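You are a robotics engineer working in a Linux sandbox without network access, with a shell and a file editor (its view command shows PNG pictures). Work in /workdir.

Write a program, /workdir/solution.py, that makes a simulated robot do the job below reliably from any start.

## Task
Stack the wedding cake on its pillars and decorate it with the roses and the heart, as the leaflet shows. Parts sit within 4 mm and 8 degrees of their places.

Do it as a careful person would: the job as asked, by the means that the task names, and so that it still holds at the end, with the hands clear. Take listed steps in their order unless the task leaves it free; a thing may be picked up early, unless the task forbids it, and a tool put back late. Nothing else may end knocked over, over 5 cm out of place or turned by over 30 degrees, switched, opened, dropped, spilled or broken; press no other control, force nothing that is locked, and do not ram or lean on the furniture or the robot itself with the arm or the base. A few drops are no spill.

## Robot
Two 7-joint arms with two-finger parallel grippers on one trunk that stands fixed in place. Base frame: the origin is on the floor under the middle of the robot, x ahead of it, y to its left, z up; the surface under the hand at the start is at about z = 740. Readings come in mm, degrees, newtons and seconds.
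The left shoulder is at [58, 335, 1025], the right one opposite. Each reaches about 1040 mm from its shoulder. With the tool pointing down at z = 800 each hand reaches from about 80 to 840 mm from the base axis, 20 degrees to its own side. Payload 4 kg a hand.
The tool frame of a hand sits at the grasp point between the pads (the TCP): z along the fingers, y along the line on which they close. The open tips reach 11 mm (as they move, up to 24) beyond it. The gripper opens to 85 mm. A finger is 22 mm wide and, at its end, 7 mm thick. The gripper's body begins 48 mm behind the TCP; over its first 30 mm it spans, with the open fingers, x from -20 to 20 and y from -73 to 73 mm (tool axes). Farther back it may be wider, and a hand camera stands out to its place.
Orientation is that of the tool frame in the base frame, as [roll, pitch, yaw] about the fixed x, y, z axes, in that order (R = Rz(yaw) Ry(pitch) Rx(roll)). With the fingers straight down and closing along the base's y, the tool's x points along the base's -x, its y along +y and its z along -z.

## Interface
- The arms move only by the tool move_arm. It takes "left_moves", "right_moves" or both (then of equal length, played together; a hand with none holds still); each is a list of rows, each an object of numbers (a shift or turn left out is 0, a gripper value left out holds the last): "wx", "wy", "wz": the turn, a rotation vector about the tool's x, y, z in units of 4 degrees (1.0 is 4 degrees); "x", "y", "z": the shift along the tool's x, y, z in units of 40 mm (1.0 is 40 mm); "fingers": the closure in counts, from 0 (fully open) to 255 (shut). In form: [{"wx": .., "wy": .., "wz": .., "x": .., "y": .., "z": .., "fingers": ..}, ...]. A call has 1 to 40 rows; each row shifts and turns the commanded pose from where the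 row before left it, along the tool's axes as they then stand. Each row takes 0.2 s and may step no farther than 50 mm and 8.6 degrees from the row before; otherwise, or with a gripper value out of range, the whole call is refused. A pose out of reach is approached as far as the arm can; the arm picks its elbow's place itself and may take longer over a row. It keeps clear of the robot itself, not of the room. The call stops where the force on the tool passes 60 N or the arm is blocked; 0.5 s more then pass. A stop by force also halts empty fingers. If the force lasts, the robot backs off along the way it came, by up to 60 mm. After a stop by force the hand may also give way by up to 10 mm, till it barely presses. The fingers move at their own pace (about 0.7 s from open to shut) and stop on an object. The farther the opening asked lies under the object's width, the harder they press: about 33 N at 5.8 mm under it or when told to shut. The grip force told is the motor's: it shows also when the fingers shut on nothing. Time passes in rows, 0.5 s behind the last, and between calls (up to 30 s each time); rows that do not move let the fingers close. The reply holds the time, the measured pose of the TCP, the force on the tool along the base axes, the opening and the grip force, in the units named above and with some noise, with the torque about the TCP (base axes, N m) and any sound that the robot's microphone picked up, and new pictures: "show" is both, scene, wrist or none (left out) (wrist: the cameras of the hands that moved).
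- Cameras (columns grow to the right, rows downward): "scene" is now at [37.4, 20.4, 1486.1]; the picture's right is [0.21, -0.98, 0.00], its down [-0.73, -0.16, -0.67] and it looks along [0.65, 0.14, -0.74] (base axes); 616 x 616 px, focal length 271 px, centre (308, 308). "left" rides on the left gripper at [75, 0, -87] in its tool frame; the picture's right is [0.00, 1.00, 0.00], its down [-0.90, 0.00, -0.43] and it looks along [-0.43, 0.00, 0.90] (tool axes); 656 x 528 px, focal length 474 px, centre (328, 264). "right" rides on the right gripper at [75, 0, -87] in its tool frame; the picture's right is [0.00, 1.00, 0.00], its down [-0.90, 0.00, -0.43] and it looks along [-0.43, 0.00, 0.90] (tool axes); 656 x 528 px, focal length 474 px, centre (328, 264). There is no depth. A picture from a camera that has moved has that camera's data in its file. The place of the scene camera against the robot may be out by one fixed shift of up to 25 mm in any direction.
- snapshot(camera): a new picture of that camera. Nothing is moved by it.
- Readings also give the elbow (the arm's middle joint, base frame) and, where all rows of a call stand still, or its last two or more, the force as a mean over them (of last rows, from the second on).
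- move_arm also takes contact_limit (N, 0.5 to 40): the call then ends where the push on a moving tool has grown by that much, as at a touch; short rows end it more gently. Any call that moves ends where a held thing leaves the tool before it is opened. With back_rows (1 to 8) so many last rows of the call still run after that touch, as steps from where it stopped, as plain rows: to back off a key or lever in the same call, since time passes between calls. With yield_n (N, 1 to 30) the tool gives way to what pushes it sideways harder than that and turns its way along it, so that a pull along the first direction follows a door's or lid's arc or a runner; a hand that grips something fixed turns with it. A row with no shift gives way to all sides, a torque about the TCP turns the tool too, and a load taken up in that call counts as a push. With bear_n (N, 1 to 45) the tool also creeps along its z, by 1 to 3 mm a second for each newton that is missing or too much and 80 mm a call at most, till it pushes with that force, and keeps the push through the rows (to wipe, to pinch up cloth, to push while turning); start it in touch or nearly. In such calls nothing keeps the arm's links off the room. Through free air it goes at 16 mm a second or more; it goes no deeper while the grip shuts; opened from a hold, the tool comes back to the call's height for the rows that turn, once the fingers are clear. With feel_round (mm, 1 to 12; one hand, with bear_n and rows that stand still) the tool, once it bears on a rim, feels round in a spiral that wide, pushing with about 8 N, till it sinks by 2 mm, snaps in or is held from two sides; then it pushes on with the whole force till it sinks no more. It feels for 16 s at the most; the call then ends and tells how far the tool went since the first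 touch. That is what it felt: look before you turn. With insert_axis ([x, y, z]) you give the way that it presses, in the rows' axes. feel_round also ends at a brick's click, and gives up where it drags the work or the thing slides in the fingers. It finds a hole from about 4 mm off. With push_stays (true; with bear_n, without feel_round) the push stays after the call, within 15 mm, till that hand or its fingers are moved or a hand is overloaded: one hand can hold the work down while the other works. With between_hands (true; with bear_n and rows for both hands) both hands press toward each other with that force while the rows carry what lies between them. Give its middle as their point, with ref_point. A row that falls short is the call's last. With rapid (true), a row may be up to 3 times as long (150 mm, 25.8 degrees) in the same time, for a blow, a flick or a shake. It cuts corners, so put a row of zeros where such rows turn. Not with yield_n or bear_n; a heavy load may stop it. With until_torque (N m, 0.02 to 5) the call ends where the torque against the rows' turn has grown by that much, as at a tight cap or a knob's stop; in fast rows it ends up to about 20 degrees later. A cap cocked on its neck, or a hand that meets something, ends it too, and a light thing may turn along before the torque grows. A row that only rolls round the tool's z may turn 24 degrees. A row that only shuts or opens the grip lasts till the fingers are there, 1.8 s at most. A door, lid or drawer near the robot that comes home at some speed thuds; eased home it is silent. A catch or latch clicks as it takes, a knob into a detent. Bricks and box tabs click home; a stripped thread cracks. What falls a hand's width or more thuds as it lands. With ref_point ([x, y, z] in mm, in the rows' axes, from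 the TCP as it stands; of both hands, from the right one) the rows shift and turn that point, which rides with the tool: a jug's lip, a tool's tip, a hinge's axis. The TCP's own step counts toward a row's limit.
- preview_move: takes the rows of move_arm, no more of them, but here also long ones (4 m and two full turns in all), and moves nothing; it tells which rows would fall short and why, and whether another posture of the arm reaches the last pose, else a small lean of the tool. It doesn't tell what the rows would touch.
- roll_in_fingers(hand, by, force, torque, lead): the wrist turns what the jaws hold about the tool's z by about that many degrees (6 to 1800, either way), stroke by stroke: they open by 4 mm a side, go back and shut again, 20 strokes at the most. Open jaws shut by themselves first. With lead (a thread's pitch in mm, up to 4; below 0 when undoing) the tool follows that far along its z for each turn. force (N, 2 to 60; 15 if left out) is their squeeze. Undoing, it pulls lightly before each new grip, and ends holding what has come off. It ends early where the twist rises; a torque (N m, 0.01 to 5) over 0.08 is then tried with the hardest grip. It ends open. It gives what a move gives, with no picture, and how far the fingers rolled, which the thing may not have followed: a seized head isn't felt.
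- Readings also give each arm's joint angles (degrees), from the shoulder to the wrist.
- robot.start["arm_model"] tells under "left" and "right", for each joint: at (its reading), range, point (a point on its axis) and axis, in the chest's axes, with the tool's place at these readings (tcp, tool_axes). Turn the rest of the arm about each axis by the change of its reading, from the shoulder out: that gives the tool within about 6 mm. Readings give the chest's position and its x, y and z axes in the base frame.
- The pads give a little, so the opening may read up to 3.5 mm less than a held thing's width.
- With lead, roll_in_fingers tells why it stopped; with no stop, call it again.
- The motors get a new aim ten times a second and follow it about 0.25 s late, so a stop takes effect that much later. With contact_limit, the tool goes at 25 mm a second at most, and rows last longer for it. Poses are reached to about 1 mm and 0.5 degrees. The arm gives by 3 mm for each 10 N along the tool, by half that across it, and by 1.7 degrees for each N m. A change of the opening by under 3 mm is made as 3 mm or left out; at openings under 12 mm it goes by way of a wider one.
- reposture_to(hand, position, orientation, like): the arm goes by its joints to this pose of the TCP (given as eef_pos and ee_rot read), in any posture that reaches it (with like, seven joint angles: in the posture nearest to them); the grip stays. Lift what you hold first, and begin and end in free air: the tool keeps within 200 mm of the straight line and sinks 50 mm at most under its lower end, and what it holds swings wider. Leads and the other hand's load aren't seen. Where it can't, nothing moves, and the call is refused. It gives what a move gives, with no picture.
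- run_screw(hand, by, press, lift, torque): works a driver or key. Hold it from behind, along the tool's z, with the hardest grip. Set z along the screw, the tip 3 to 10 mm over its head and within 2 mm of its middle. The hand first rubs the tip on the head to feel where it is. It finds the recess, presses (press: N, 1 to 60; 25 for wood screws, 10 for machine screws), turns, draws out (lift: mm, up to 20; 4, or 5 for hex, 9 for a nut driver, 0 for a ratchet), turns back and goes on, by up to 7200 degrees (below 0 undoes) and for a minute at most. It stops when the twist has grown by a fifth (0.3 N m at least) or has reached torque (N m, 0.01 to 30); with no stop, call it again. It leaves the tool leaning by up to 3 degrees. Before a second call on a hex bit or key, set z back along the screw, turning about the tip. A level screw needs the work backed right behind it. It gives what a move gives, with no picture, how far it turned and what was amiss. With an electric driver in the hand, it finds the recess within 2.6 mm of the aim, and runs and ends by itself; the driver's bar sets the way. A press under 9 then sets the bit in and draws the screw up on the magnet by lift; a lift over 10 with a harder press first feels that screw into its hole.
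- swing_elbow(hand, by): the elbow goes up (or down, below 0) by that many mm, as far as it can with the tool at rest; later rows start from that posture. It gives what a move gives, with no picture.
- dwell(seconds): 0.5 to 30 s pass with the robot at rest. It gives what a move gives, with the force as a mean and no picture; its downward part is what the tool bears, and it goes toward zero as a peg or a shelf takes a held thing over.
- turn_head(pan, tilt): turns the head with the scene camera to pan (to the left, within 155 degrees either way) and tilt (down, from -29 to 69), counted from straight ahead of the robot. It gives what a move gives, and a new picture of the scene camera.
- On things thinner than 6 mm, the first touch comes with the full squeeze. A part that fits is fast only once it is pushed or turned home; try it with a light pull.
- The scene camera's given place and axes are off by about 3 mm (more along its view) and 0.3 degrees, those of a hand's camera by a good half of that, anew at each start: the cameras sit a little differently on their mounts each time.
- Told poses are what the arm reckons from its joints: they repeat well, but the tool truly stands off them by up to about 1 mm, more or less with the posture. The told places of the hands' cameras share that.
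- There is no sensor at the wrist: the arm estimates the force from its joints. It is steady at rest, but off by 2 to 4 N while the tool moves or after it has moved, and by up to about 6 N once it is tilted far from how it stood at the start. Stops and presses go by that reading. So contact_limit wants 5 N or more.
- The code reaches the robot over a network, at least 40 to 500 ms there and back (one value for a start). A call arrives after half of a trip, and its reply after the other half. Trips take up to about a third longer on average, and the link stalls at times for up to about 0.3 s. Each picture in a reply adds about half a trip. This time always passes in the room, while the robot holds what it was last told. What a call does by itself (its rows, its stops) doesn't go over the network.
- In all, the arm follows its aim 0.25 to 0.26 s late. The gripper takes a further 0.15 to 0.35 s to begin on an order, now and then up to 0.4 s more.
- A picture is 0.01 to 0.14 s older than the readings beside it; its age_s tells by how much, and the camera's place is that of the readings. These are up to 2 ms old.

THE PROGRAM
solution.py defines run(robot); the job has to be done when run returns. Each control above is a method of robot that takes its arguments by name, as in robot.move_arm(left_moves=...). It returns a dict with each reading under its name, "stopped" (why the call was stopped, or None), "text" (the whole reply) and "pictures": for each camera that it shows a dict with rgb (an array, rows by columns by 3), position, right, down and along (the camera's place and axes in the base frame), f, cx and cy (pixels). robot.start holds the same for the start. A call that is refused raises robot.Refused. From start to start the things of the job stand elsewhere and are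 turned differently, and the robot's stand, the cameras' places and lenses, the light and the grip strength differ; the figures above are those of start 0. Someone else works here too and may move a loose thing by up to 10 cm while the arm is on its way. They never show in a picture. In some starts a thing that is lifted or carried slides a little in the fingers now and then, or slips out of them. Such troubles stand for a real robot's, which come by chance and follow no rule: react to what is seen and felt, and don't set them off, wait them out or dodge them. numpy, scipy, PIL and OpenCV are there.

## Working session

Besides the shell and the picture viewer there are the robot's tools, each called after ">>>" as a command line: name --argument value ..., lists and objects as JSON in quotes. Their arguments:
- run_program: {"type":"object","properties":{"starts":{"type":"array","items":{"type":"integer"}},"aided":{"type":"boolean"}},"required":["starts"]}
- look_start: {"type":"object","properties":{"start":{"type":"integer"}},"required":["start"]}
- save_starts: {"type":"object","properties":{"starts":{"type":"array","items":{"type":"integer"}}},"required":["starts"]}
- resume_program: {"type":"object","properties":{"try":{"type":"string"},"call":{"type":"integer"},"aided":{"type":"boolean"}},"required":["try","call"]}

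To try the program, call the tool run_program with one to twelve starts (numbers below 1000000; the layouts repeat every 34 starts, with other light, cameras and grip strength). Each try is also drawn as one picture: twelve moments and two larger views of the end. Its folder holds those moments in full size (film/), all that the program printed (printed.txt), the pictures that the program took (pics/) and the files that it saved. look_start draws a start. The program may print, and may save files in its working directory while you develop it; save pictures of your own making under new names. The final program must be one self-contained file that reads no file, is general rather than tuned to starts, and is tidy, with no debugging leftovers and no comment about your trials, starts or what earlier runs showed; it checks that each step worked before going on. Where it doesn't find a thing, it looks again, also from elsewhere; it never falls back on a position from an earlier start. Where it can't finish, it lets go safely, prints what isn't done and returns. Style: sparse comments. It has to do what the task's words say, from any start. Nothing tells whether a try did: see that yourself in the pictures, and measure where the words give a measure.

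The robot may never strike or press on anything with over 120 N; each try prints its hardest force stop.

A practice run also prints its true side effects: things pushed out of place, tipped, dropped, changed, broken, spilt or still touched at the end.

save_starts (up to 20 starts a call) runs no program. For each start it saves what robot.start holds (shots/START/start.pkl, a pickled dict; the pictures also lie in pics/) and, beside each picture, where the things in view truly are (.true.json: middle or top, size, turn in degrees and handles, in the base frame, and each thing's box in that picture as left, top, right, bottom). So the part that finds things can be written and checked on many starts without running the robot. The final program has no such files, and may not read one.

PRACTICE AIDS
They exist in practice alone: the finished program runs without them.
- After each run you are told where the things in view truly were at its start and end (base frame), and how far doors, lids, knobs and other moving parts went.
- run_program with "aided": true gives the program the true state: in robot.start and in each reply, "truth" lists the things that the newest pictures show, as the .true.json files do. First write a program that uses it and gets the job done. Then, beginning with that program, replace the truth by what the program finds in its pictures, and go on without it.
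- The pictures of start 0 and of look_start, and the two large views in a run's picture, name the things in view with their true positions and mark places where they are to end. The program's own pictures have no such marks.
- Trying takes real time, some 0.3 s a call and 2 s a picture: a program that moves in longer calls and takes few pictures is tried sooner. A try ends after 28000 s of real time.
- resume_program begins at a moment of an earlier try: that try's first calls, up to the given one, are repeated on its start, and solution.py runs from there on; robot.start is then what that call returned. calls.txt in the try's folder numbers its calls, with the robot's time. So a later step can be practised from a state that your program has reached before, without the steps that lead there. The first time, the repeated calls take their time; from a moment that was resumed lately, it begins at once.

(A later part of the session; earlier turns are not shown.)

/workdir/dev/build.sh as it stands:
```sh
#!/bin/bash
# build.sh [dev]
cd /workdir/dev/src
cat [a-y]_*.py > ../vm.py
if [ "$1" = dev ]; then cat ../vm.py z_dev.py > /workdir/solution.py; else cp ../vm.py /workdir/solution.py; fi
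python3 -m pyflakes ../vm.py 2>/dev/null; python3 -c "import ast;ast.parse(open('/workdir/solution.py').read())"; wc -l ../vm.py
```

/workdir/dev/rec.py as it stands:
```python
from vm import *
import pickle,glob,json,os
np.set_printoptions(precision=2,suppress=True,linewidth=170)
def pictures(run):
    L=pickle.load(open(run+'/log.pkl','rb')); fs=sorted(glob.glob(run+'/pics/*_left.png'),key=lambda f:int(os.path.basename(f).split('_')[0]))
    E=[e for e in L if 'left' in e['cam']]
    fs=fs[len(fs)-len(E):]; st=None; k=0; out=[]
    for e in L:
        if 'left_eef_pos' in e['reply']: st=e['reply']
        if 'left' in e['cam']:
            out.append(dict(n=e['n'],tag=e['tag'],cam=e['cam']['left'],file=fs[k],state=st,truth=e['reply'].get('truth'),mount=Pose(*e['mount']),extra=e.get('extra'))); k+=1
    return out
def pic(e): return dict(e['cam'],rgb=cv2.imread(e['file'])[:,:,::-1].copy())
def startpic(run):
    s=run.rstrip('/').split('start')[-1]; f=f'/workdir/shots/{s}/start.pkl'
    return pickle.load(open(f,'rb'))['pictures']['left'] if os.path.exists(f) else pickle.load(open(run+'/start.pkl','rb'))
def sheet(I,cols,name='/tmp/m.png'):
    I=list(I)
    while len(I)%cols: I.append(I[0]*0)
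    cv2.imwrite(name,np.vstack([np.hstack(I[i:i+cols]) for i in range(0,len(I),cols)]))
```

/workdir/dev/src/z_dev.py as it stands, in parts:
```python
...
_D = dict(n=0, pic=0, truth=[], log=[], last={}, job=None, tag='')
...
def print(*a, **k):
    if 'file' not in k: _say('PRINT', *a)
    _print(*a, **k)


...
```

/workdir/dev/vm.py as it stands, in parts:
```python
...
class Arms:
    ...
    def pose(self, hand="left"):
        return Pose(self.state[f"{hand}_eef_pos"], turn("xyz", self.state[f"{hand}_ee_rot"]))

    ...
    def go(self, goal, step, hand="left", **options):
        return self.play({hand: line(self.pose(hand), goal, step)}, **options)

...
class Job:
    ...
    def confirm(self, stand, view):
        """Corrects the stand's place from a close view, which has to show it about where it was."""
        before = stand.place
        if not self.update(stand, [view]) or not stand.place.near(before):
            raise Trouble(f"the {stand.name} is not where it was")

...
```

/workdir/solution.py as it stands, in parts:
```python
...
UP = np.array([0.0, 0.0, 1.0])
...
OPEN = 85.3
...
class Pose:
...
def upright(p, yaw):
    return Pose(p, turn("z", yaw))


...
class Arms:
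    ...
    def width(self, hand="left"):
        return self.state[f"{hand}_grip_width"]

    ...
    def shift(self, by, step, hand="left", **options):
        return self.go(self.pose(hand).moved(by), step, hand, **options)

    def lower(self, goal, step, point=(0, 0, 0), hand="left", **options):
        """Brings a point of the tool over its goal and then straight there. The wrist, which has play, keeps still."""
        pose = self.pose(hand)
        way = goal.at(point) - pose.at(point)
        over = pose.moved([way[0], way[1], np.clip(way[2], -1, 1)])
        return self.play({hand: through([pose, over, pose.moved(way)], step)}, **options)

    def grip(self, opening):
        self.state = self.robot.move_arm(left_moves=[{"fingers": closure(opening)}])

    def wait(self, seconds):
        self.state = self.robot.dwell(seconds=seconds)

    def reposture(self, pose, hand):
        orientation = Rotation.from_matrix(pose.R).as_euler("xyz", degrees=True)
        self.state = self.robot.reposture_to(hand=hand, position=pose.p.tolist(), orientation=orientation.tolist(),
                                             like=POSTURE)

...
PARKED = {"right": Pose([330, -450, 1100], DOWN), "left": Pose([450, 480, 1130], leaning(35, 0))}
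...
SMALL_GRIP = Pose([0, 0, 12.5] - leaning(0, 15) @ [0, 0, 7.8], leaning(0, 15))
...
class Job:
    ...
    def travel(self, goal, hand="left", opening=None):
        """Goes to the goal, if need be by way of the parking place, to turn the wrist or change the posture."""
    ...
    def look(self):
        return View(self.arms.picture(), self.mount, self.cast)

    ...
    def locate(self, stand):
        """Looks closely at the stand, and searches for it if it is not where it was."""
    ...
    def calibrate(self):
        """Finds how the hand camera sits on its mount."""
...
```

View /tmp/m.png

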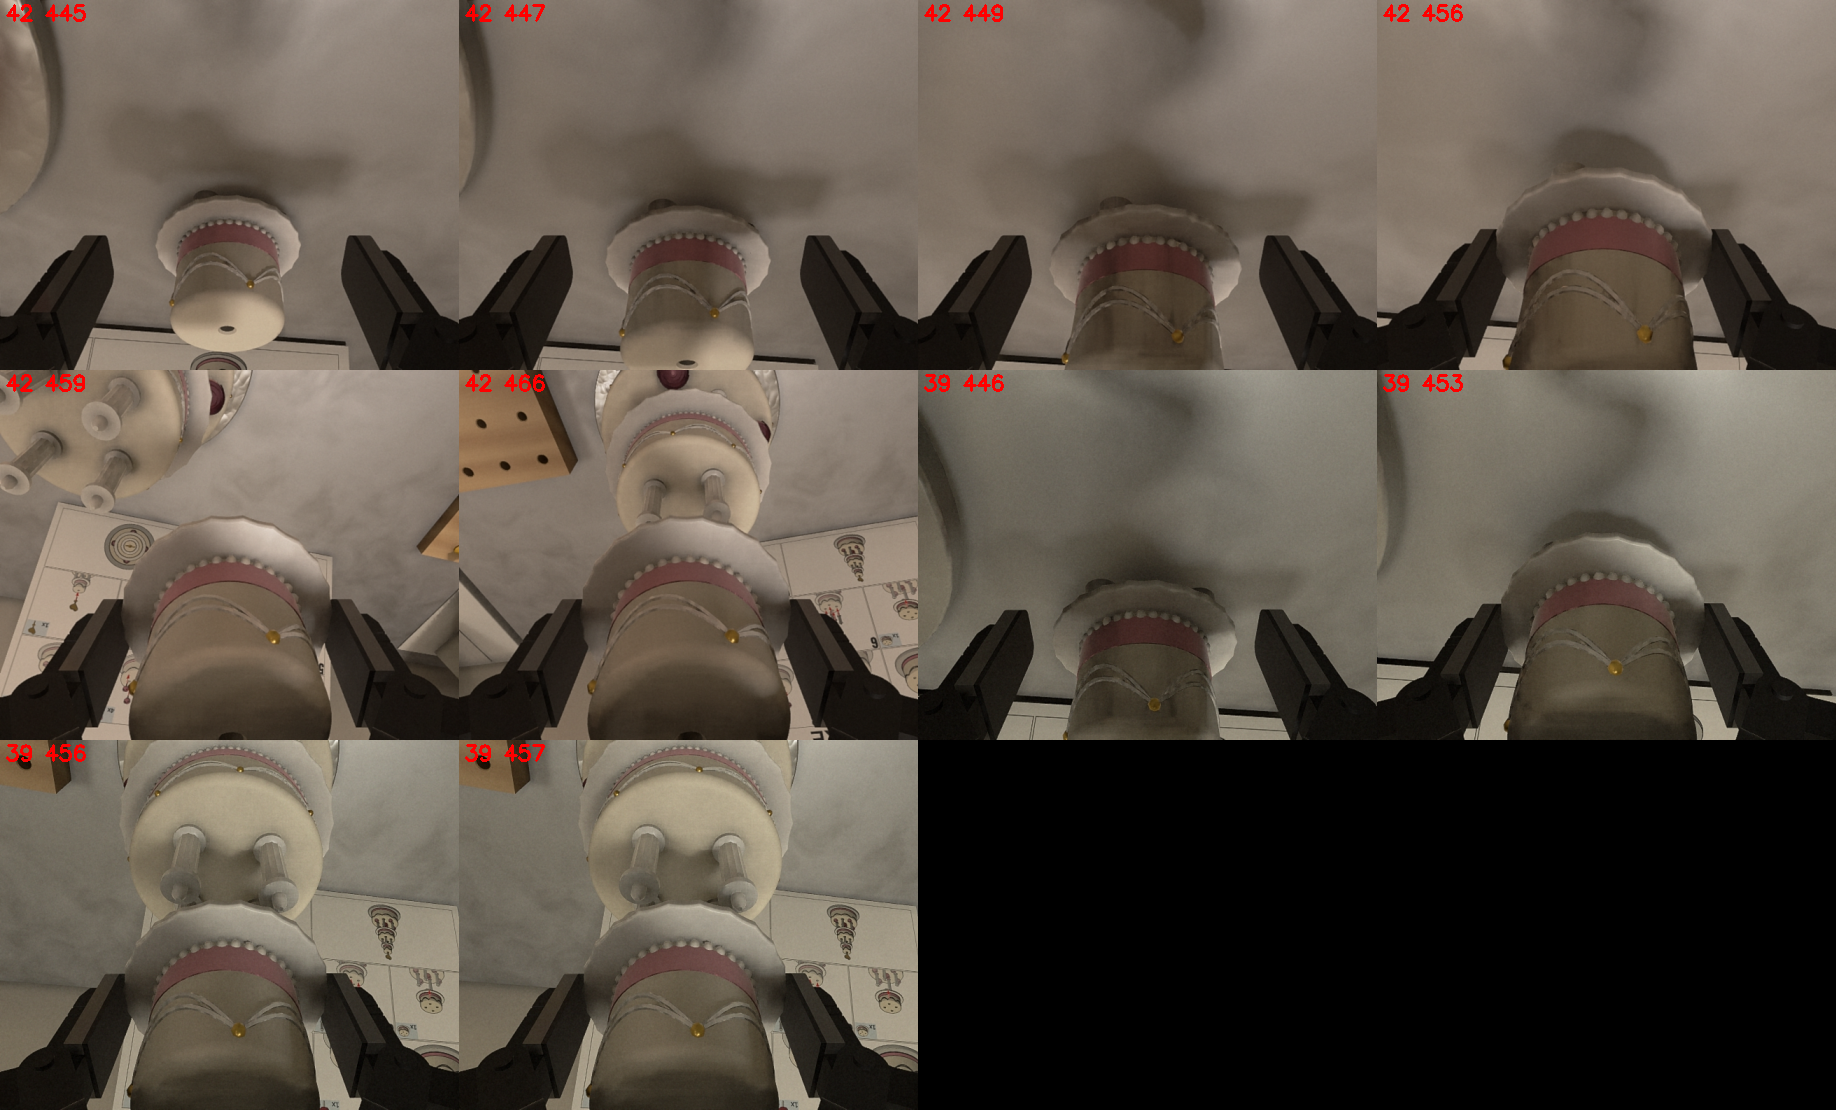

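```bash
cd /workdir; for r in runs/00[4-9]_start0 runs/01[0-8]_start0; do echo "#### $r $(wc -l < $r/calls.txt) calls"; tail -n 4 $r/printed.txt | cut -c1-200; done
```

```text
#### runs/004_start0 22 calls
go left [487.5 409.  954.3] err [-0.3  0.9  0.1] [-0.  0.  0.] F [0.4, 1.2, -1.2] w 85.3 0.1 None
go left [701.4 425.  894.9] err [1.2 0.  0.7] [-0.3  -0.4  -0.35] F [0.1, 0.2, -0.9] w 85.3 0.2 None
go left [629.8 182.  967.5] err [ 1.1 -0.8 -1.4] [0.3 0.4 0.1] F [0.4, -0.7, 0.5] w 85.3 0.1 None
go left [492.3 182.  935.7] err [-0.  -0.2 -0.2] [-0.08 -0.1   0.24] F [-0.2, 3.1, 0.9] w 85.3 0.1 None
#### runs/005_start0 19 calls
go right [ 471.7 -148.9  976.8] err [3.  0.8 0.8] [-0.11  0.19  0.43] F [0.1, 0.4, 0.9] w 85.3 0.0 None
go right [ 580.1 -208.4  865.6] err [ 0.4 -1.   0.3] [-0.19 -0.17  0.27] F [-1.1, -0.3, 1.7] w 85.3 0.0 None
go right [ 591.8 -183.4  910.7] err [-0.2 -0.  -0.2] [ 0.2   0.18 -0.53] F [-0.3, -0.3, 2.1] w 85.3 0.0 None
go left [720.4 516.6 909. ] err [-192.9   29.5  100. ] [11.12 14.75 52.7 ] F [0.1, 1.5, 0.1] w 85.3 0.1 None
#### runs/006_start0 60 calls
go right [ 450 -100 1050] err [ 1.4 -0.2  1.1] [ 0.  -0.1  0. ] F [1.2, -0.3, -0.4] w 85.3 0.1 None
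go left [ 520  330 1000] err [ 0.6 -0.3  0.3] [-0.   0.1  0.2] F [-0.3, 0.3, -2.2] w 84.8 0.1 None
go right [ 520.   119.4 1107.8] err [ -5.9 -19.7  -4.5] [-3.54  3.73 -7.13] F [-0.3, -1.9, 3.0] w 85.3 0.0 None
grip left 255 w 0.0 20.9 F [-0.1, 1.2, -0.6] None
#### runs/007_start0 139 calls
grip left 159 w 32.3 0.0 F [-1.4, 1.6, -0.6] None
go left [620.  219.3 916.7] err [-0.2  0.4 -0. ] [ 0.08 -0.    0.06] F [-0.8, 0.5, 0.0] w 32.3 0.1 None
go left [620.  219.3 973.7] err [-0.4  0.4  0.3] [-0.41  0.01  0.01] F [-1.5, 1.6, -0.2] w 32.3 0.1 None
long3 [632.09774229 219.08447356 822.        ] [('long pillar', [632.0, 219.0, 843.0], 0)]
#### runs/008_start0 173 calls
free [('bottom cake tier', [667.0, 182.0, 781.0], -92.0, 0), ('middle cake tier', [554.0, 371.0, 773.0], -89.0, 0), ('small cake tier', [745.0, 425.0, 769.0], -95.0, 0)]
both [([-0.7, -0.5, -1.0], [-0.3, 1.6, -0.1]), ([1.1, 2.7, 0.1], [0.4, -0.6, 0.0])] None 251.3
go right [ 350 -200 1050] err [ 0.  -0.1  0.8] [-0.33 -0.19  0.2 ] F [0.5, -0.3, 1.2] w 56.5 0.0 None
go right [ 350 -400 1050] err [-0.5 -1.2 -0.8] [ 0.7  0.5 -0.2] F [0.6, 0.2, 0.1] w 56.5 0.0 None
#### runs/009_start0 171 calls
both [([0.3, 1.1, -0.6], [0.8, 3.6, -3.0]), ([-1.2, 0.7, -1.9], [-1.6, -3.2, -2.5])] None 235.6
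z5 [([552.0, 361.0, 774.0], -93.0, 0, [740.0, 807.0])] [(55.6, 0.2, [0.01, -0.22, 0.0], [-179.9, -0.2, -124.9]), (56.5, 0.5, [0.04, -0.03, 0.06], [179.9, 14.6, -125.1])]
both [([0.2, 1.5, -0.6], [0.9, 2.8, -2.6]), ([-1.3, 0.2, -1.4], [-2.4, -2.7, -2.3])] None 237.4
z9 [([551.0, 361.0, 774.0], -93.0, 1, [739.0, 809.0])] [(55.6, 0.3, [0.21, -0.3, -0.09], [-179.9, -0.2, -124.9]), (56.5, 0.5, [-0.14, 0.12, 0.1], [179.9, 14.6, -125.1])]
#### runs/010_start0 161 calls
chest axes: [[1.0, 0.0, -0.0001], [0.0, 1.0, 0.0], [0.0001, 0.0, 1.0]]
head pan, tilt: [12.3, 48.0] None
d [([550.0, 361.0, 786.0], -93.0, 3, [747.0, 824.0])] [([588.7, 414.6, 779.3], [4.9, 8.4, -1.3]), ([512.8, 306.4, 774.2], [-4.7, -7.9, -3.8])] 132.3
e [([551.0, 361.0, 786.0], -93.0, 3, [747.0, 824.0])] [([588.7, 414.2, 779.3], [4.5, 6.7, -1.2]), ([513.0, 307.0, 774.6], [-4.6, -7.0, -4.0])] 131.3
#### runs/011_start0 62 calls
9 -7.8 [-0.2, 0.0, 3.9]
10 -9.5 [-1.2, 1.4, 4.4]
11 -9.7 [-1.6, -0.2, 5.6]
go left [640.  182.  946.2] err [-0.4 -0.6 -1. ] [-0.22 -0.18  0.1 ] F [0.6, -0.2, -0.2] w 85.3 0.1 None
#### runs/012_start0 167 calls
z10 [([516.0, 324.0, 781.0], -88.0, 0, [748.0, 815.0])]
both [([0.2, -0.3, 0.1], [-0.7, 0.3, -1.6]), ([0.4, -1.1, -0.7], [-0.1, -0.1, 0.7])] None 238.2
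z15 [([517.0, 332.0, 773.0], -86.0, 0, [740.0, 806.0])]
wait [([517.0, 332.0, 773.0], -86.0, 0, [740.0, 806.0])]
#### runs/013_start0 169 calls
z8 [([516.0, 325.0, 780.0], -89.0, 0, [746.0, 813.0])]
both [([-0.0, 0.3, -0.9], [-1.0, 0.5, -2.1]), ([-0.5, -0.5, -0.7], [-0.5, -1.6, -0.2])] None 239.9
z15 [([516.0, 325.0, 786.0], -89.0, 0, [753.0, 820.0])]
wait [([516.0, 325.0, 787.0], -89.0, 0, [753.0, 820.0])]
#### runs/014_start0 188 calls
d-3 [([667.0, 182.0, 920.0], -92.0, 0, [887.0, 953.0])]
both [([0.5, 0.2, -0.9], [-1.6, -1.1, 0.7]), ([0.3, 0.1, 0.5], [0.6, 0.3, 2.1])] None 277.3
both [([-2.8, -12.3, -13.0], [0.6, -1.1, 0.0]), ([0.0, -0.1, 0.3], [-0.1, 0.1, 1.7])] None 280.2
out [([667.0, 182.0, 920.0], -92.0, 0, [887.0, 953.0])]
#### runs/015_start0 338 calls
go left [ 606.2 -131.9  878.3] err [2.2 0.6 0.9] [-0.02 -0.4   0.1 ] F [-1.2, 2.1, 0.3] w 56.5 0.0 None
grip left 153 w 42.0 31.5 F [-0.2, 1.0, 1.9] None
grip left 88 w 56.5 0.2 F [0.0, 0.8, 2.2] None
h [ 667.3  181.8 1057. ] [('bottom cake tier', [667.0, 182.0, 781.0], 0), ('middle cake tier', [668.0, 181.0, 920.0], 0), ('small cake tier', [668.0, 181.0, 1027.0], 0), ('large sugar rose', [668.0, 1
#### runs/016_start0 130 calls
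with move 75.2/1.3! 75.2/1.2 75.2/1.3 | 73.5/2.3 73.5/2.1 73.5/2.3 | 75.2/0.8! 75.2/1.4 75.2/0.7 | 72.9/2.9 72.9/3.2 72.9/3.3 | 75.2/1.6! 74.8/0.8 74.8/1.8 | 72.5/3.2 72.5/2.8 72.5/2.3 | 76.0/1.2! 76.
one row 77 76.4/1.6 76.4/1.4 76.4/0.9 | 76.4/2.1 76.0/1.6 76.0/1.0 | 77.3/1.0! 77.7/0.5 77.7/1.0 | 76.0/1.0 76.0/1.6 76.0/1.2 | 76.9/0.1! 76.9/0.5 76.9/0.3 | 77.3/0.8 77.3/1.1 77.3/0.6 | 77.3/0.5 77.3
{'stopped': None, 'text': 'left hand would fall short: row 1 (row 1: joint 7 at its end (1 is at the shoulder); short by 72.0 mm and 0.0 degrees; no clear posture reaches the last pose from here; it d
[{'name': 'bottom cake tier', 'centre': [667.0, 182.0, 781.0], 'size': [224.0, 224.0, 82.0], 'yaw': -91.0, 'tilt': 0, 'foot_top_z': [740.0, 822.0]}, {'name': 'middle cake tier', 'centre': [586.0, 409.
#### runs/017_start0 13 calls
[c10 p1 t7] preview: left hand would fall short: row 3 (row 3: joint 4, 6 at its end (1 is at the shoulder); short by 25.0 mm and 0.0 degrees; no clear posture reaches the last pose from here; it does
[c11 p1 t7] preview: left hand would fall short: row 3 (row 3: joint 4, 6 at its end (1 is at the shoulder); short by 10.0 mm and 0.0 degrees; no clear posture reaches the last pose from here; it does
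Stopped: there is no free way for the left hand. Not done: finding the tiers and the rack, the large rose, the small roses, the long pillars, the middle tier, the short pillars, the small tier, the he
[c13 p1 t12] cpu 0.45830963100000005
#### runs/018_start0 779 calls
[c773 p119 t995]  upd middle tier  None  
[c777 p120 t1000]  upd middle tier  None  
Stopped: the middle tier is not to be seen. Not done: the small tier, the heart.
[c779 p120 t1004] cpu 10.650378347999998
```

```bash
cd /workdir; grep -v "^go \|^both" runs/016_start0/printed.txt | cut -c1-700 | head -20; sed -n '/^def run/,$p' runs/016_start0/solution.py | head -70; echo ......; grep -n -i "small\|grip left" runs/015_start0/printed.txt | cut -c1-60 | tail -40 | paste - - 
```

```text
one row 75 73.9/2.6 73.9/2.2 73.9/1.7 | 76.9/6.8! 75.2/1.3 75.2/1.3 | 72.9/3.2 72.9/2.4 72.9/2.8 | 78.3/0.4! 76.9/10.9 84.8/0.1 | 75.2/1.4! 75.2/0.6 75.2/1.0 | 73.9/3.2 73.9/2.0 73.9/2.4 | 78.8/0.9! 78.8/0.1 75.2/1.2 | 73.9/3.0 73.9/2.7 73.9/2.7 [{'name': 'small cake tier', 'centre': [755.0, 426.0, 769.0], 'size': [81.0, 81.0, 59.0], 'yaw': -99.0, 'tilt': 0, 'foot_top_z': [740.0, 799.0]}]
with move 75.2/1.3! 75.2/1.2 75.2/1.3 | 73.5/2.3 73.5/2.1 73.5/2.3 | 75.2/0.8! 75.2/1.4 75.2/0.7 | 72.9/2.9 72.9/3.2 72.9/3.3 | 75.2/1.6! 74.8/0.8 74.8/1.8 | 72.5/3.2 72.5/2.8 72.5/2.3 | 76.0/1.2! 76.0/1.1 76.0/1.1 | 73.9/2.6 73.9/2.4 73.9/2.4 [{'name': 'small cake tier', 'centre': [762.0, 426.0, 769.0], 'size': [81.0, 81.0, 59.0], 'yaw': -101.0, 'tilt': 0, 'foot_top_z': [740.0, 799.0]}]
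one row 77 76.4/1.6 76.4/1.4 76.4/0.9 | 76.4/2.1 76.0/1.6 76.0/1.0 | 77.3/1.0! 77.7/0.5 77.7/1.0 | 76.0/1.0 76.0/1.6 76.0/1.2 | 76.9/0.1! 76.9/0.5 76.9/0.3 | 77.3/0.8 77.3/1.1 77.3/0.6 | 77.3/0.5 77.3/0.4 77.3/0.6 | 77.7/0.7 77.7/0.8 77.7/1.0 [{'name': 'small cake tier', 'centre': [766.0, 427.0, 769.0], 'size': [81.0, 81.0, 59.0], 'yaw': -101.0, 'tilt': 0, 'foot_top_z': [740.0, 799.0]}]
{'stopped': None, 'text': 'left hand would fall short: row 1 (row 1: joint 7 at its end (1 is at the shoulder); short by 72.0 mm and 0.0 degrees; no clear posture reaches the last pose from here; it does with the tool turned by [5.0, -30.0, 0.0] degrees about the base axes)', 'left hand would fall short': 'row 1 (row 1: joint 7 at its end (1 is at the shoulder); short by 72.0 mm and 0.0 degrees; no clear posture reaches the last pose from here; it does with the tool turned by [5.0, -30.0, 0.0] degrees about the base axes)'}
[{'name': 'bottom cake tier', 'centre': [667.0, 182.0, 781.0], 'size': [224.0, 224.0, 82.0], 'yaw': -91.0, 'tilt': 0, 'foot_top_z': [740.0, 822.0]}, {'name': 'middle cake tier', 'centre': [586.0, 409.0, 773.0], 'size': [143.0, 143.0, 66.0], 'yaw': -91.0, 'tilt': 0, 'foot_top_z': [740.0, 806.0]}]
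def run(robot):
    b = Bot(robot)
    s = np.array([745.4, 425.2, 740]); R = ori(10, 15)
    p = s + [0, 0, 12.5] - R @ [0, 0, 14.8 - 7]
    back = Rz(10) @ [-30, 0, 0]
    b.go('left', p + back + 130 * UP, R); b.go('left', p + back, R); b.go('left', p, R, step=8)
    def st():
        return '%.1f/%.1f' % (b.last['left_grip_width'], b.last['left_gripper_force']) + ('!' if b.last['stopped'] else '')
    for name, rows in (('one row 75', [dict(fingers=cnt(75))]), ('with move', [dict(fingers=cnt(75), z=0.002)]), ('one row 77', [dict(fingers=cnt(77))])):
        out = []
        for k in range(8):
            b.last = robot.move_arm(left_moves=rows); a = st()
            b.last = robot.dwell(seconds=0.5); a += ' ' + st()
            b.last = robot.dwell(seconds=1); a += ' ' + st()
            b.last = robot.move_arm(left_moves=[dict(fingers=0)])
            b.last = robot.dwell(seconds=1)
            out.append(a)
        r = robot.snapshot(camera='left')
        print(name, ' | '.join(out), [t for t in r['truth'] if 'small' in t['name']])
    r = robot.preview_move(left_moves=[dict(x=-5)])
    print({k: v for k, v in r.items() if k not in ('truth', 'pictures')})
    b.go('left', p + back, R); b.go('left', p + back + 100 * UP, R); b.snap('left', 'end')
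    print(b.last['truth'][:2])
......
2:grip left 237 w 12.0 27.7 F [-0.5, 2.1, 1.5] None	3:grip left 168 w 28.8 0.1 F [0.5, 1.5, 1.1] None
6:grip left 237 w 12.0 23.2 F [-1.2, 0.2, 2.7] None	7:grip left 168 w 28.8 0.1 F [-1.0, -0.5, 0.1] None
10:grip left 237 w 14.7 25.0 F [-1.4, -0.3, 0.6] None	12:grip left 168 w 29.6 0.1 F [-0.9, 2.5, 0.9] None
14:grip left 237 w 12.0 22.7 F [-0.1, 1.5, 1.7] None	15:grip left 168 w 28.8 0.1 F [-1.2, 0.4, 1.1] None
17:grip left 10 w 82.3 0.3 F [0.3, 1.7, 0.3] None	18:grip left 19 w 70.3 4.5 F [0.2, 0.3, 2.0] None
19:grip left 29 w 76.4 0.5 F [-0.4, -0.7, -0.7] None	25:grip left 0 w 85.3 0.0 F [-0.2, 0.5, 0.7] None
29:grip left 153 w 42.0 31.5 F [-0.2, 1.0, 1.9] None	30:grip left 88 w 56.5 0.2 F [0.0, 0.8, 2.2] None
31:h [ 667.3  181.8 1057. ] [('bottom cake tier', [667.0, 18	
```

```bash
cd /workdir; grep -h "hand small cake\|left the tool" runs/019*/dev.txt runs/02[0-4]*/dev.txt | grep -c .; for d in runs/019* runs/02[0-5]*; do python3 - "$d" <<'E'
import sys,re
d=sys.argv[1]; o=[]
for l in open(d+'/dev.txt'):
    m=re.search(r'hand small cake tier \[(.*?)\] tilt (\d+).* w (\S+) (\S+)',l)
    if m and float(m[3])<80: o.append('%s°/%s/%s'%(m[2],m[3],m[4]))
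    if 'left the tool' in l: o.append('!')
if o: print(d[5:],' '.join(o[:6]))
E
done
```

```text
90
019_start1 ! 0°/75.1/1.1 0°/74.8/0.8 0°/75.1/0.9 0°/75.1/1.1
019_start2 0°/73.6/1.9 0°/73.1/1.5 0°/73.1/1.9 0°/73.1/1.4
019_start3 0°/74.8/1.2 0°/74.8/1.1 0°/74.8/0.6 0°/74.8/0.7
019_start4 0°/74.9/1.1 0°/74.9/0.7 0°/74.9/0.8 0°/74.9/1.0
020_start10 0°/75.3/1.5 0°/74.9/1.2 1°/74.9/1.0 0°/74.9/1.3
020_start11 0°/72.6/3.2 0°/72.6/1.9 1°/72.6/2.3 0°/72.6/2.1
020_start5 0°/75.1/1.3 4°/74.8/0.9 6°/74.8/1.2 0°/75.1/1.6
020_start6 ! 0°/75.1/1.4 0°/74.9/0.9 0°/74.9/0.3 0°/74.9/0.8
020_start7 0°/75.2/1.9 0°/74.9/1.5 0°/74.9/1.4 0°/74.9/0.9
020_start8 0°/75.1/0.3 ! 0°/75.1/0.8 0°/75.1/0.9 2°/75.1/1.0
020_start9 0°/75.3/2.2 0°/74.8/1.4 0°/74.8/1.0 0°/74.8/0.8
021_start14 0°/73.9/1.9 0°/73.9/1.8 0°/73.9/0.8 0°/73.9/1.2
021_start15 0°/75.1/2.1 0°/75.1/1.1 0°/75.1/1.1 0°/75.1/0.4
021_start16 0°/75.2/1.4 0°/74.8/1.1 0°/74.8/1.3 0°/74.8/1.2
021_start17 0°/73.3/2.9 0°/73.3/1.8 1°/73.3/1.8 0°/73.3/2.1
021_start19 0°/74.8/1.6 0°/74.8/1.3 0°/74.8/1.4 0°/74.8/0.9
021_start34 ! 0°/75.7/1.5 0°/75.2/1.0 1°/75.2/0.2 0°/75.2/1.6
021_start35 0°/75.1/1.8 0°/74.8/1.4 0°/74.8/1.0 0°/74.8/0.6
021_start37 ! 0°/75.3/1.3 0°/75.3/0.8 5°/75.3/0.8
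021_start38 0°/75.2/1.6 0°/75.2/1.1 0°/75.2/0.8 0°/75.2/0.8
023_start36 0°/75.1/1.1 0°/75.1/1.0 0°/75.1/1.0
025_start12 ! !
025_start13 0°/74.9/1.0 0°/74.9/1.1 0°/74.9/1.1
025_start18 0°/74.0/1.9 0°/74.0/1.0 0°/74.0/1.0
025_start39 ! 8°/74.9/1.5 9°/74.9/0.7 9°/74.9/0.7
025_start41 ! 0°/74.9/0.8 0°/74.9/0.9 0°/74.9/0.9
025_start42 0°/74.8/1.0 ! 15°/74.8/1.6 ! 15°/74.8/0.7 15°/74.8/1.8
```

```bash
cd /workdir/dev; cat > exp.sh <<'E'
#!/bin/bash
# exp.sh file : dev build + experiment appended
cd /workdir/dev; ./build.sh dev >/dev/null; cat "$1" >> /workdir/solution.py; rm -rf /tmp/cnt; mkdir -p /tmp/cnt; python3 -c "import ast;ast.parse(open('/workdir/solution.py').read())"
E
chmod +x exp.sh; cat > e1.py <<'E'


def _exp(robot):
    k = {0: 0}.get(0)
    job = Job(robot); arms = job.arms
    for hand, parked in PARKED.items(): arms.reposture(parked, hand)
    job.calibrate()
    tier = job.small
    tier.place = upright([745.4, 425.2, 740], -5)
    job.locate(tier)
    def gripping(back, up):
        return upright(tier.place.p, 14) @ Pose([-back, 0, up]) @ SMALL_GRIP
    job.travel(gripping(70, 70), opening=OPEN)
    for back, up in ((26, 12), (26, 0), (4, 0), (0, 0)):
        arms.lower(gripping(back, up), 4, contact_limit=7)
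    def st(): return '%.1f/%.1f%s' % (arms.width(), arms.state['left_gripper_force'], '!' if arms.state['stopped'] else '')
    for w in (74.5, 71, 67.5, 64, 60, 55, 40, 0):
        arms.grip(w); a = st(); arms.wait(1); print(w, a, st())
    job.look()
    arms.grip(OPEN); arms.wait(1)
    arms.lower(gripping(26, 0), 6); job.look(); arms.shift(80 * UP, 20)
_run = _exp
E
./exp.sh e1.py
```

```text
(no output)
```

>>> run_program --starts '[0]' --aided true

```text
start 0: the program ran to its end; ended at 65 s after 34 calls; force stops 0; side effects: wed upper broken; picture: runs/026_start0/film.png
truly, at the start (base frame, mm): bottom cake tier middle [667.0, 182.0, 781.0], turned -91.0 degrees; middle cake tier middle [586.0, 409.0, 773.0], turned -91.0 degrees; small cake tier middle [745.0, 425.0, 769.0], turned -95.0 degrees; long pillar middle [724.0, -12.0, 802.0], turned -93.0 degrees; short pillar middle [672.0, -10.0, 796.0], turned -93.0 degrees; sugar rose middle [568.0, -5.0, 781.0], turned -93.0 degrees; long pillar middle [722.0, -62.0, 802.0], turned -93.0 degrees; short pillar middle [670.0, -60.0, 796.0], turned -93.0 degrees; sugar rose middle [566.0, -55.0, 781.0], turned -93.0 degrees; long pillar middle [719.0, -112.0, 802.0], turned -93.0 degrees; short pillar middle [667.0, -110.0, 796.0], turned -93.0 degrees; sugar rose middle [563.0, -105.0, 781.0], turned -93.0 degrees; long pillar middle [717.0, -162.0, 802.0], turned -93.0 degrees; short pillar middle [665.0, -160.0, 796.0], turned -93.0 degrees; sugar rose middle [561.0, -155.0, 781.0], turned -93.0 degrees; large sugar rose middle [619.0, -33.0, 783.0], turned -93.0 degrees
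truly, at the end (base frame, mm): bottom cake tier middle [667.0, 182.0, 781.0], turned -91.0 degrees; middle cake tier middle [586.0, 409.0, 773.0], turned -91.0 degrees; small cake tier middle [753.0, 425.0, 769.0], turned -98.0 degrees; long pillar middle [724.0, -12.0, 802.0], turned -93.0 degrees; short pillar middle [672.0, -10.0, 796.0], turned -93.0 degrees; sugar rose middle [568.0, -5.0, 781.0], turned -93.0 degrees; long pillar middle [722.0, -62.0, 802.0], turned -93.0 degrees; short pillar middle [670.0, -60.0, 796.0], turned -93.0 degrees; sugar rose middle [566.0, -55.0, 781.0], turned -93.0 degrees; long pillar middle [719.0, -112.0, 802.0], turned -93.0 degrees; short pillar middle [667.0, -110.0, 796.0], turned -93.0 degrees; sugar rose middle [563.0, -105.0, 781.0], turned -93.0 degrees; long pillar middle [717.0, -162.0, 802.0], turned -93.0 degrees; short pillar middle [665.0, -160.0, 796.0], turned -93.0 degrees; sugar rose middle [561.0, -155.0, 781.0], turned -93.0 degrees; large sugar rose middle [619.0, -33.0, 783.0], turned -93.0 degrees
74.5 74.8/2.6 74.8/1.7
71 80.4/0.1! 72.0/1.3
67.5 70.8/9.1! 66.8/4.9
64 64.5/11.6 65.1/5.1
60 54.8/14.4 60.9/3.8
55 59.6/12.4! 54.8/5.0
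40 58.4/26.7! 42.8/12.4
0 39.3/28.6 31.5/25.0
```

```bash
cd /workdir/dev; cat > e1.py <<'E'


import os
def _count():
    for k in range(99):
        try: os.mkdir('/tmp/cnt/%d' % k); return k
        except FileExistsError: pass
def _exp(robot):
    W = [72.5, 71, 69.5, 68][_count() % 4]
    job = Job(robot); arms = job.arms
    for hand, parked in PARKED.items(): arms.reposture(parked, hand)
    job.calibrate()
    tier = job.small
    tier.place = upright([745.4, 425.2, 740], -5)
    job.locate(tier)
    def gripping(back, up):
        return upright(tier.place.p, 14) @ Pose([-back, 0, up]) @ SMALL_GRIP
    def st(): return '%.1f/%.1f%s' % (arms.width(), arms.state['left_gripper_force'], '!' if arms.state['stopped'] else '')
    out = []
    for k in range(8):
        job.travel(gripping(55, 48), opening=OPEN); job.confirm(tier, job.look())
        for back, up in ((26, 0), (0, 0)):
            arms.lower(gripping(back, up), 6)
        arms.grip(W); a = st(); arms.wait(1); b = st(); p = arms.pose(); arms.shift(24 * UP, 4); c = st(); job.look()
        t = [t for t in _D['truth'] if 'small' in t['name']]
        out.append(' '.join((a, b, c, 't%s' % (t[0]['tilt'] if t else '?'))))
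        arms.lower(p, 4); arms.grip(OPEN); arms.wait(.6); arms.lower(gripping(26, 0), 6); arms.go(gripping(55, 48), 12)
    print(W, ' | '.join(out))
_run = _exp
E
./exp.sh e1.py
```

```text
(no output)
```

>>> run_program --starts '[0,34,68,102]' --aided true

```text
start 0: the program ran to its end; ended at 225 s after 118 calls; force stops 0; side effects: none; picture: runs/027_start0/film.png
truly, at the start (base frame, mm): bottom cake tier middle [667.0, 182.0, 781.0], turned -91.0 degrees; middle cake tier middle [586.0, 409.0, 773.0], turned -91.0 degrees; small cake tier middle [745.0, 425.0, 769.0], turned -95.0 degrees; long pillar middle [724.0, -12.0, 802.0], turned -93.0 degrees; short pillar middle [672.0, -10.0, 796.0], turned -93.0 degrees; sugar rose middle [568.0, -5.0, 781.0], turned -93.0 degrees; long pillar middle [722.0, -62.0, 802.0], turned -93.0 degrees; short pillar middle [670.0, -60.0, 796.0], turned -93.0 degrees; sugar rose middle [566.0, -55.0, 781.0], turned -93.0 degrees; long pillar middle [719.0, -112.0, 802.0], turned -93.0 degrees; short pillar middle [667.0, -110.0, 796.0], turned -93.0 degrees; sugar rose middle [563.0, -105.0, 781.0], turned -93.0 degrees; long pillar middle [717.0, -162.0, 802.0], turned -93.0 degrees; short pillar middle [665.0, -160.0, 796.0], turned -93.0 degrees; sugar rose middle [561.0, -155.0, 781.0], turned -93.0 degrees; large sugar rose middle [619.0, -33.0, 783.0], turned -93.0 degrees
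truly, at the end (base frame, mm): bottom cake tier middle [667.0, 182.0, 781.0], turned -91.0 degrees; middle cake tier middle [586.0, 409.0, 773.0], turned -91.0 degrees; small cake tier middle [756.0, 427.0, 769.0], turned -99.0 degrees; long pillar middle [724.0, -12.0, 802.0], turned -93.0 degrees; short pillar middle [672.0, -10.0, 796.0], turned -93.0 degrees; sugar rose middle [568.0, -5.0, 781.0], turned -93.0 degrees; long pillar middle [722.0, -62.0, 802.0], turned -93.0 degrees; short pillar middle [670.0, -60.0, 796.0], turned -93.0 degrees; sugar rose middle [566.0, -55.0, 781.0], turned -93.0 degrees; long pillar middle [719.0, -112.0, 802.0], turned -93.0 degrees; short pillar middle [667.0, -110.0, 796.0], turned -93.0 degrees; sugar rose middle [563.0, -105.0, 781.0], turned -93.0 degrees; long pillar middle [717.0, -162.0, 802.0], turned -93.0 degrees; short pillar middle [665.0, -160.0, 796.0], turned -93.0 degrees; sugar rose middle [561.0, -155.0, 781.0], turned -93.0 degrees; large sugar rose middle [619.0, -33.0, 783.0], turned -93.0 degrees
68 67.2/6.8 67.2/7.3 66.8/5.9 t0 | 62.4/12.1 66.8/3.8 66.8/2.8 t0 | 67.2/3.7 67.2/3.7 66.8/2.9 t0 | 68.9/7.6! 67.2/2.7 67.2/2.5 t0 | 66.8/4.4 66.4/3.7 66.4/3.0 t0 | 67.2/3.8 67.6/3.4 67.2/2.4 t0 | 66.4/4.5 66.4/4.5 65.9/3.6 t0 | 66.8/6.0 66.4/4.4 65.9/3.9 t0

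start 34: the program ran to its end; ended at 217 s after 118 calls; force stops 0; side effects: none; picture: runs/027_start34/film.png
truly, at the start (base frame, mm): bottom cake tier middle [667.0, 183.0, 781.0], turned -91.0 degrees; middle cake tier middle [586.0, 410.0, 773.0], turned -91.0 degrees; small cake tier middle [745.0, 425.0, 769.0], turned -95.0 degrees; long pillar middle [724.0, -12.0, 802.0], turned -93.0 degrees; short pillar middle [672.0, -10.0, 796.0], turned -93.0 degrees; sugar rose middle [568.0, -5.0, 781.0], turned -93.0 degrees; long pillar middle [722.0, -62.0, 802.0], turned -93.0 degrees; short pillar middle [670.0, -60.0, 796.0], turned -93.0 degrees; sugar rose middle [566.0, -55.0, 781.0], turned -93.0 degrees; long pillar middle [719.0, -112.0, 802.0], turned -93.0 degrees; short pillar middle [667.0, -110.0, 796.0], turned -93.0 degrees; sugar rose middle [564.0, -105.0, 781.0], turned -93.0 degrees; long pillar middle [717.0, -162.0, 802.0], turned -93.0 degrees; short pillar middle [665.0, -160.0, 796.0], turned -93.0 degrees; sugar rose middle [561.0, -155.0, 781.0], turned -93.0 degrees; large sugar rose middle [619.0, -32.0, 783.0], turned -93.0 degrees
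truly, at the end (base frame, mm): bottom cake tier middle [667.0, 183.0, 781.0], turned -91.0 degrees; middle cake tier middle [586.0, 410.0, 773.0], turned -91.0 degrees; small cake tier middle [751.0, 430.0, 769.0], turned -98.0 degrees; long pillar middle [724.0, -12.0, 802.0], turned -93.0 degrees; short pillar middle [672.0, -10.0, 796.0], turned -93.0 degrees; sugar rose middle [568.0, -5.0, 781.0], turned -93.0 degrees; long pillar middle [722.0, -62.0, 802.0], turned -93.0 degrees; short pillar middle [670.0, -60.0, 796.0], turned -93.0 degrees; sugar rose middle [566.0, -55.0, 781.0], turned -93.0 degrees; long pillar middle [719.0, -112.0, 802.0], turned -93.0 degrees; short pillar middle [667.0, -110.0, 796.0], turned -93.0 degrees; sugar rose middle [564.0, -105.0, 781.0], turned -93.0 degrees; long pillar middle [717.0, -162.0, 802.0], turned -93.0 degrees; short pillar middle [665.0, -160.0, 796.0], turned -93.0 degrees; sugar rose middle [561.0, -155.0, 781.0], turned -93.0 degrees; large sugar rose middle [619.0, -32.0, 783.0], turned -93.0 degrees
69.5 70.4/3.8 70.4/3.5 70.4/2.6 t0 | 69.7/6.9! 69.9/1.5 69.9/1.7 t0 | 70.4/6.4! 70.4/2.9 69.9/2.0 t0 | 68.8/3.7 68.8/3.9 68.3/2.5 t0 | 70.4/3.2 70.4/3.2 69.9/1.5 t0 | 69.9/2.0! 69.9/2.1 69.9/2.0 t0 | 69.9/1.9! 69.9/2.3 69.9/2.7 t0 | 69.9/2.6 69.9/3.0 69.9/2.4 t0

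start 68: the program ran to its end; ended at 200 s after 118 calls; force stops 0; side effects: none; picture: runs/027_start68/film.png
truly, at the start (base frame, mm): bottom cake tier middle [667.0, 183.0, 781.0], turned -91.0 degrees; middle cake tier middle [586.0, 410.0, 773.0], turned -91.0 degrees; small cake tier middle [745.0, 425.0, 769.0], turned -95.0 degrees; long pillar middle [724.0, -12.0, 802.0], turned -93.0 degrees; short pillar middle [672.0, -10.0, 796.0], turned -93.0 degrees; sugar rose middle [568.0, -5.0, 781.0], turned -93.0 degrees; long pillar middle [722.0, -62.0, 802.0], turned -93.0 degrees; short pillar middle [670.0, -60.0, 796.0], turned -93.0 degrees; sugar rose middle [566.0, -55.0, 781.0], turned -93.0 degrees; long pillar middle [719.0, -112.0, 802.0], turned -93.0 degrees; short pillar middle [667.0, -110.0, 796.0], turned -93.0 degrees; sugar rose middle [564.0, -105.0, 781.0], turned -93.0 degrees; long pillar middle [717.0, -162.0, 802.0], turned -93.0 degrees; short pillar middle [665.0, -160.0, 796.0], turned -93.0 degrees; sugar rose middle [561.0, -155.0, 781.0], turned -93.0 degrees; large sugar rose middle [619.0, -32.0, 783.0], turned -93.0 degrees
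truly, at the end (base frame, mm): bottom cake tier middle [667.0, 183.0, 781.0], turned -91.0 degrees; middle cake tier middle [586.0, 410.0, 773.0], turned -91.0 degrees; small cake tier middle [748.0, 430.0, 769.0], turned -99.0 degrees; long pillar middle [724.0, -12.0, 802.0], turned -93.0 degrees; short pillar middle [672.0, -10.0, 796.0], turned -93.0 degrees; sugar rose middle [568.0, -5.0, 781.0], turned -93.0 degrees; long pillar middle [722.0, -62.0, 802.0], turned -93.0 degrees; short pillar middle [670.0, -60.0, 796.0], turned -93.0 degrees; sugar rose middle [566.0, -55.0, 781.0], turned -93.0 degrees; long pillar middle [719.0, -112.0, 802.0], turned -93.0 degrees; short pillar middle [667.0, -110.0, 796.0], turned -93.0 degrees; sugar rose middle [564.0, -105.0, 781.0], turned -93.0 degrees; long pillar middle [717.0, -162.0, 802.0], turned -93.0 degrees; short pillar middle [665.0, -160.0, 796.0], turned -93.0 degrees; sugar rose middle [561.0, -155.0, 781.0], turned -93.0 degrees; large sugar rose middle [619.0, -32.0, 783.0], turned -93.0 degrees
71 72.0/3.7 71.6/3.3 71.6/2.8 t0 | 72.0/3.5 71.6/3.2 71.3/2.5 t0 | 72.7/3.9 72.4/2.8 72.0/1.6! t0 | 72.7/4.4 72.4/2.3 72.0/2.0! t1 | 72.7/4.2 72.4/2.6 72.0/1.6 t0 | 72.4/3.5 72.0/2.8 72.0/2.2 t0 | 72.0/3.4 71.6/3.0 71.3/2.0 t0 | 72.7/3.7 72.4/2.9 72.0/2.0! t3

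start 102: the program ran to its end; ended at 198 s after 118 calls; force stops 0; side effects: none; picture: runs/027_start102/film.png
truly, at the start (base frame, mm): bottom cake tier middle [667.0, 182.0, 781.0], turned -91.0 degrees; middle cake tier middle [586.0, 409.0, 773.0], turned -91.0 degrees; small cake tier middle [745.0, 425.0, 769.0], turned -95.0 degrees; long pillar middle [724.0, -12.0, 802.0], turned -93.0 degrees; short pillar middle [672.0, -10.0, 796.0], turned -93.0 degrees; sugar rose middle [568.0, -5.0, 781.0], turned -93.0 degrees; long pillar middle [722.0, -62.0, 802.0], turned -93.0 degrees; short pillar middle [670.0, -60.0, 796.0], turned -93.0 degrees; sugar rose middle [566.0, -55.0, 781.0], turned -93.0 degrees; long pillar middle [719.0, -112.0, 802.0], turned -93.0 degrees; short pillar middle [667.0, -110.0, 796.0], turned -93.0 degrees; sugar rose middle [563.0, -105.0, 781.0], turned -93.0 degrees; long pillar middle [717.0, -162.0, 802.0], turned -93.0 degrees; short pillar middle [665.0, -160.0, 796.0], turned -93.0 degrees; sugar rose middle [561.0, -155.0, 781.0], turned -93.0 degrees; large sugar rose middle [619.0, -33.0, 783.0], turned -93.0 degrees
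truly, at the end (base frame, mm): bottom cake tier middle [667.0, 182.0, 781.0], turned -91.0 degrees; middle cake tier middle [586.0, 409.0, 773.0], turned -91.0 degrees; small cake tier middle [754.0, 425.0, 769.0], turned -99.0 degrees; long pillar middle [724.0, -12.0, 802.0], turned -93.0 degrees; short pillar middle [672.0, -10.0, 796.0], turned -93.0 degrees; sugar rose middle [568.0, -5.0, 781.0], turned -93.0 degrees; long pillar middle [722.0, -62.0, 802.0], turned -93.0 degrees; short pillar middle [670.0, -60.0, 796.0], turned -93.0 degrees; sugar rose middle [566.0, -55.0, 781.0], turned -93.0 degrees; long pillar middle [719.0, -112.0, 802.0], turned -93.0 degrees; short pillar middle [667.0, -110.0, 796.0], turned -93.0 degrees; sugar rose middle [563.0, -105.0, 781.0], turned -93.0 degrees; long pillar middle [717.0, -162.0, 802.0], turned -93.0 degrees; short pillar middle [665.0, -160.0, 796.0], turned -93.0 degrees; sugar rose middle [561.0, -155.0, 781.0], turned -93.0 degrees; large sugar rose middle [619.0, -33.0, 783.0], turned -93.0 degrees
72.5 73.2/2.4 73.2/2.4 72.8/1.7 t0 | 70.8/4.0 70.8/3.8 70.3/2.4 t0 | 73.2/2.8 73.2/3.0 72.8/1.6 t0 | 73.2/2.2 73.2/2.5 72.8/1.0 t0 | 73.2/2.0! 73.2/1.4 73.2/1.4 t0 | 70.8/4.0 70.8/3.8 70.3/3.1 t0 | 73.2/3.0 73.2/2.7 72.8/1.1 t0 | 73.2/2.6 73.2/2.3 72.8/1.3 t0
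```

```bash
cd /workdir/dev; python3 - <<'E'
from rec import *
I=[]
for e in pictures('../runs/025_start12'):
    if 245<e['n']<272:
        im=cv2.imread(e['file']); im=cv2.resize(im,None,fx=.7,fy=.7,interpolation=cv2.INTER_AREA); cv2.putText(im,str(e['n']),(5,20),0,.7,(0,0,255),2); I.append(im)
sheet(I,4)
E
ls ../runs/025_start12/film; sed -n '244,250p' ../runs/025_start12/calls.txt | cut -c1-200
```

```text
00_0s.png
01_23s.png
02_48s.png
03_74s.png
04_98s.png
05_125s.png
06_159s.png
07_198s.png
08_248s.png
09_308s.png
10_383s.png
11_452s.png
244 297.8 s move_arm
245 297.8 s snapshot
246 297.9 s snapshot
247 298.8 s preview_move
248 300.5 s move_arm
249 302.9 s move_arm
250 302.9 s preview_move
```

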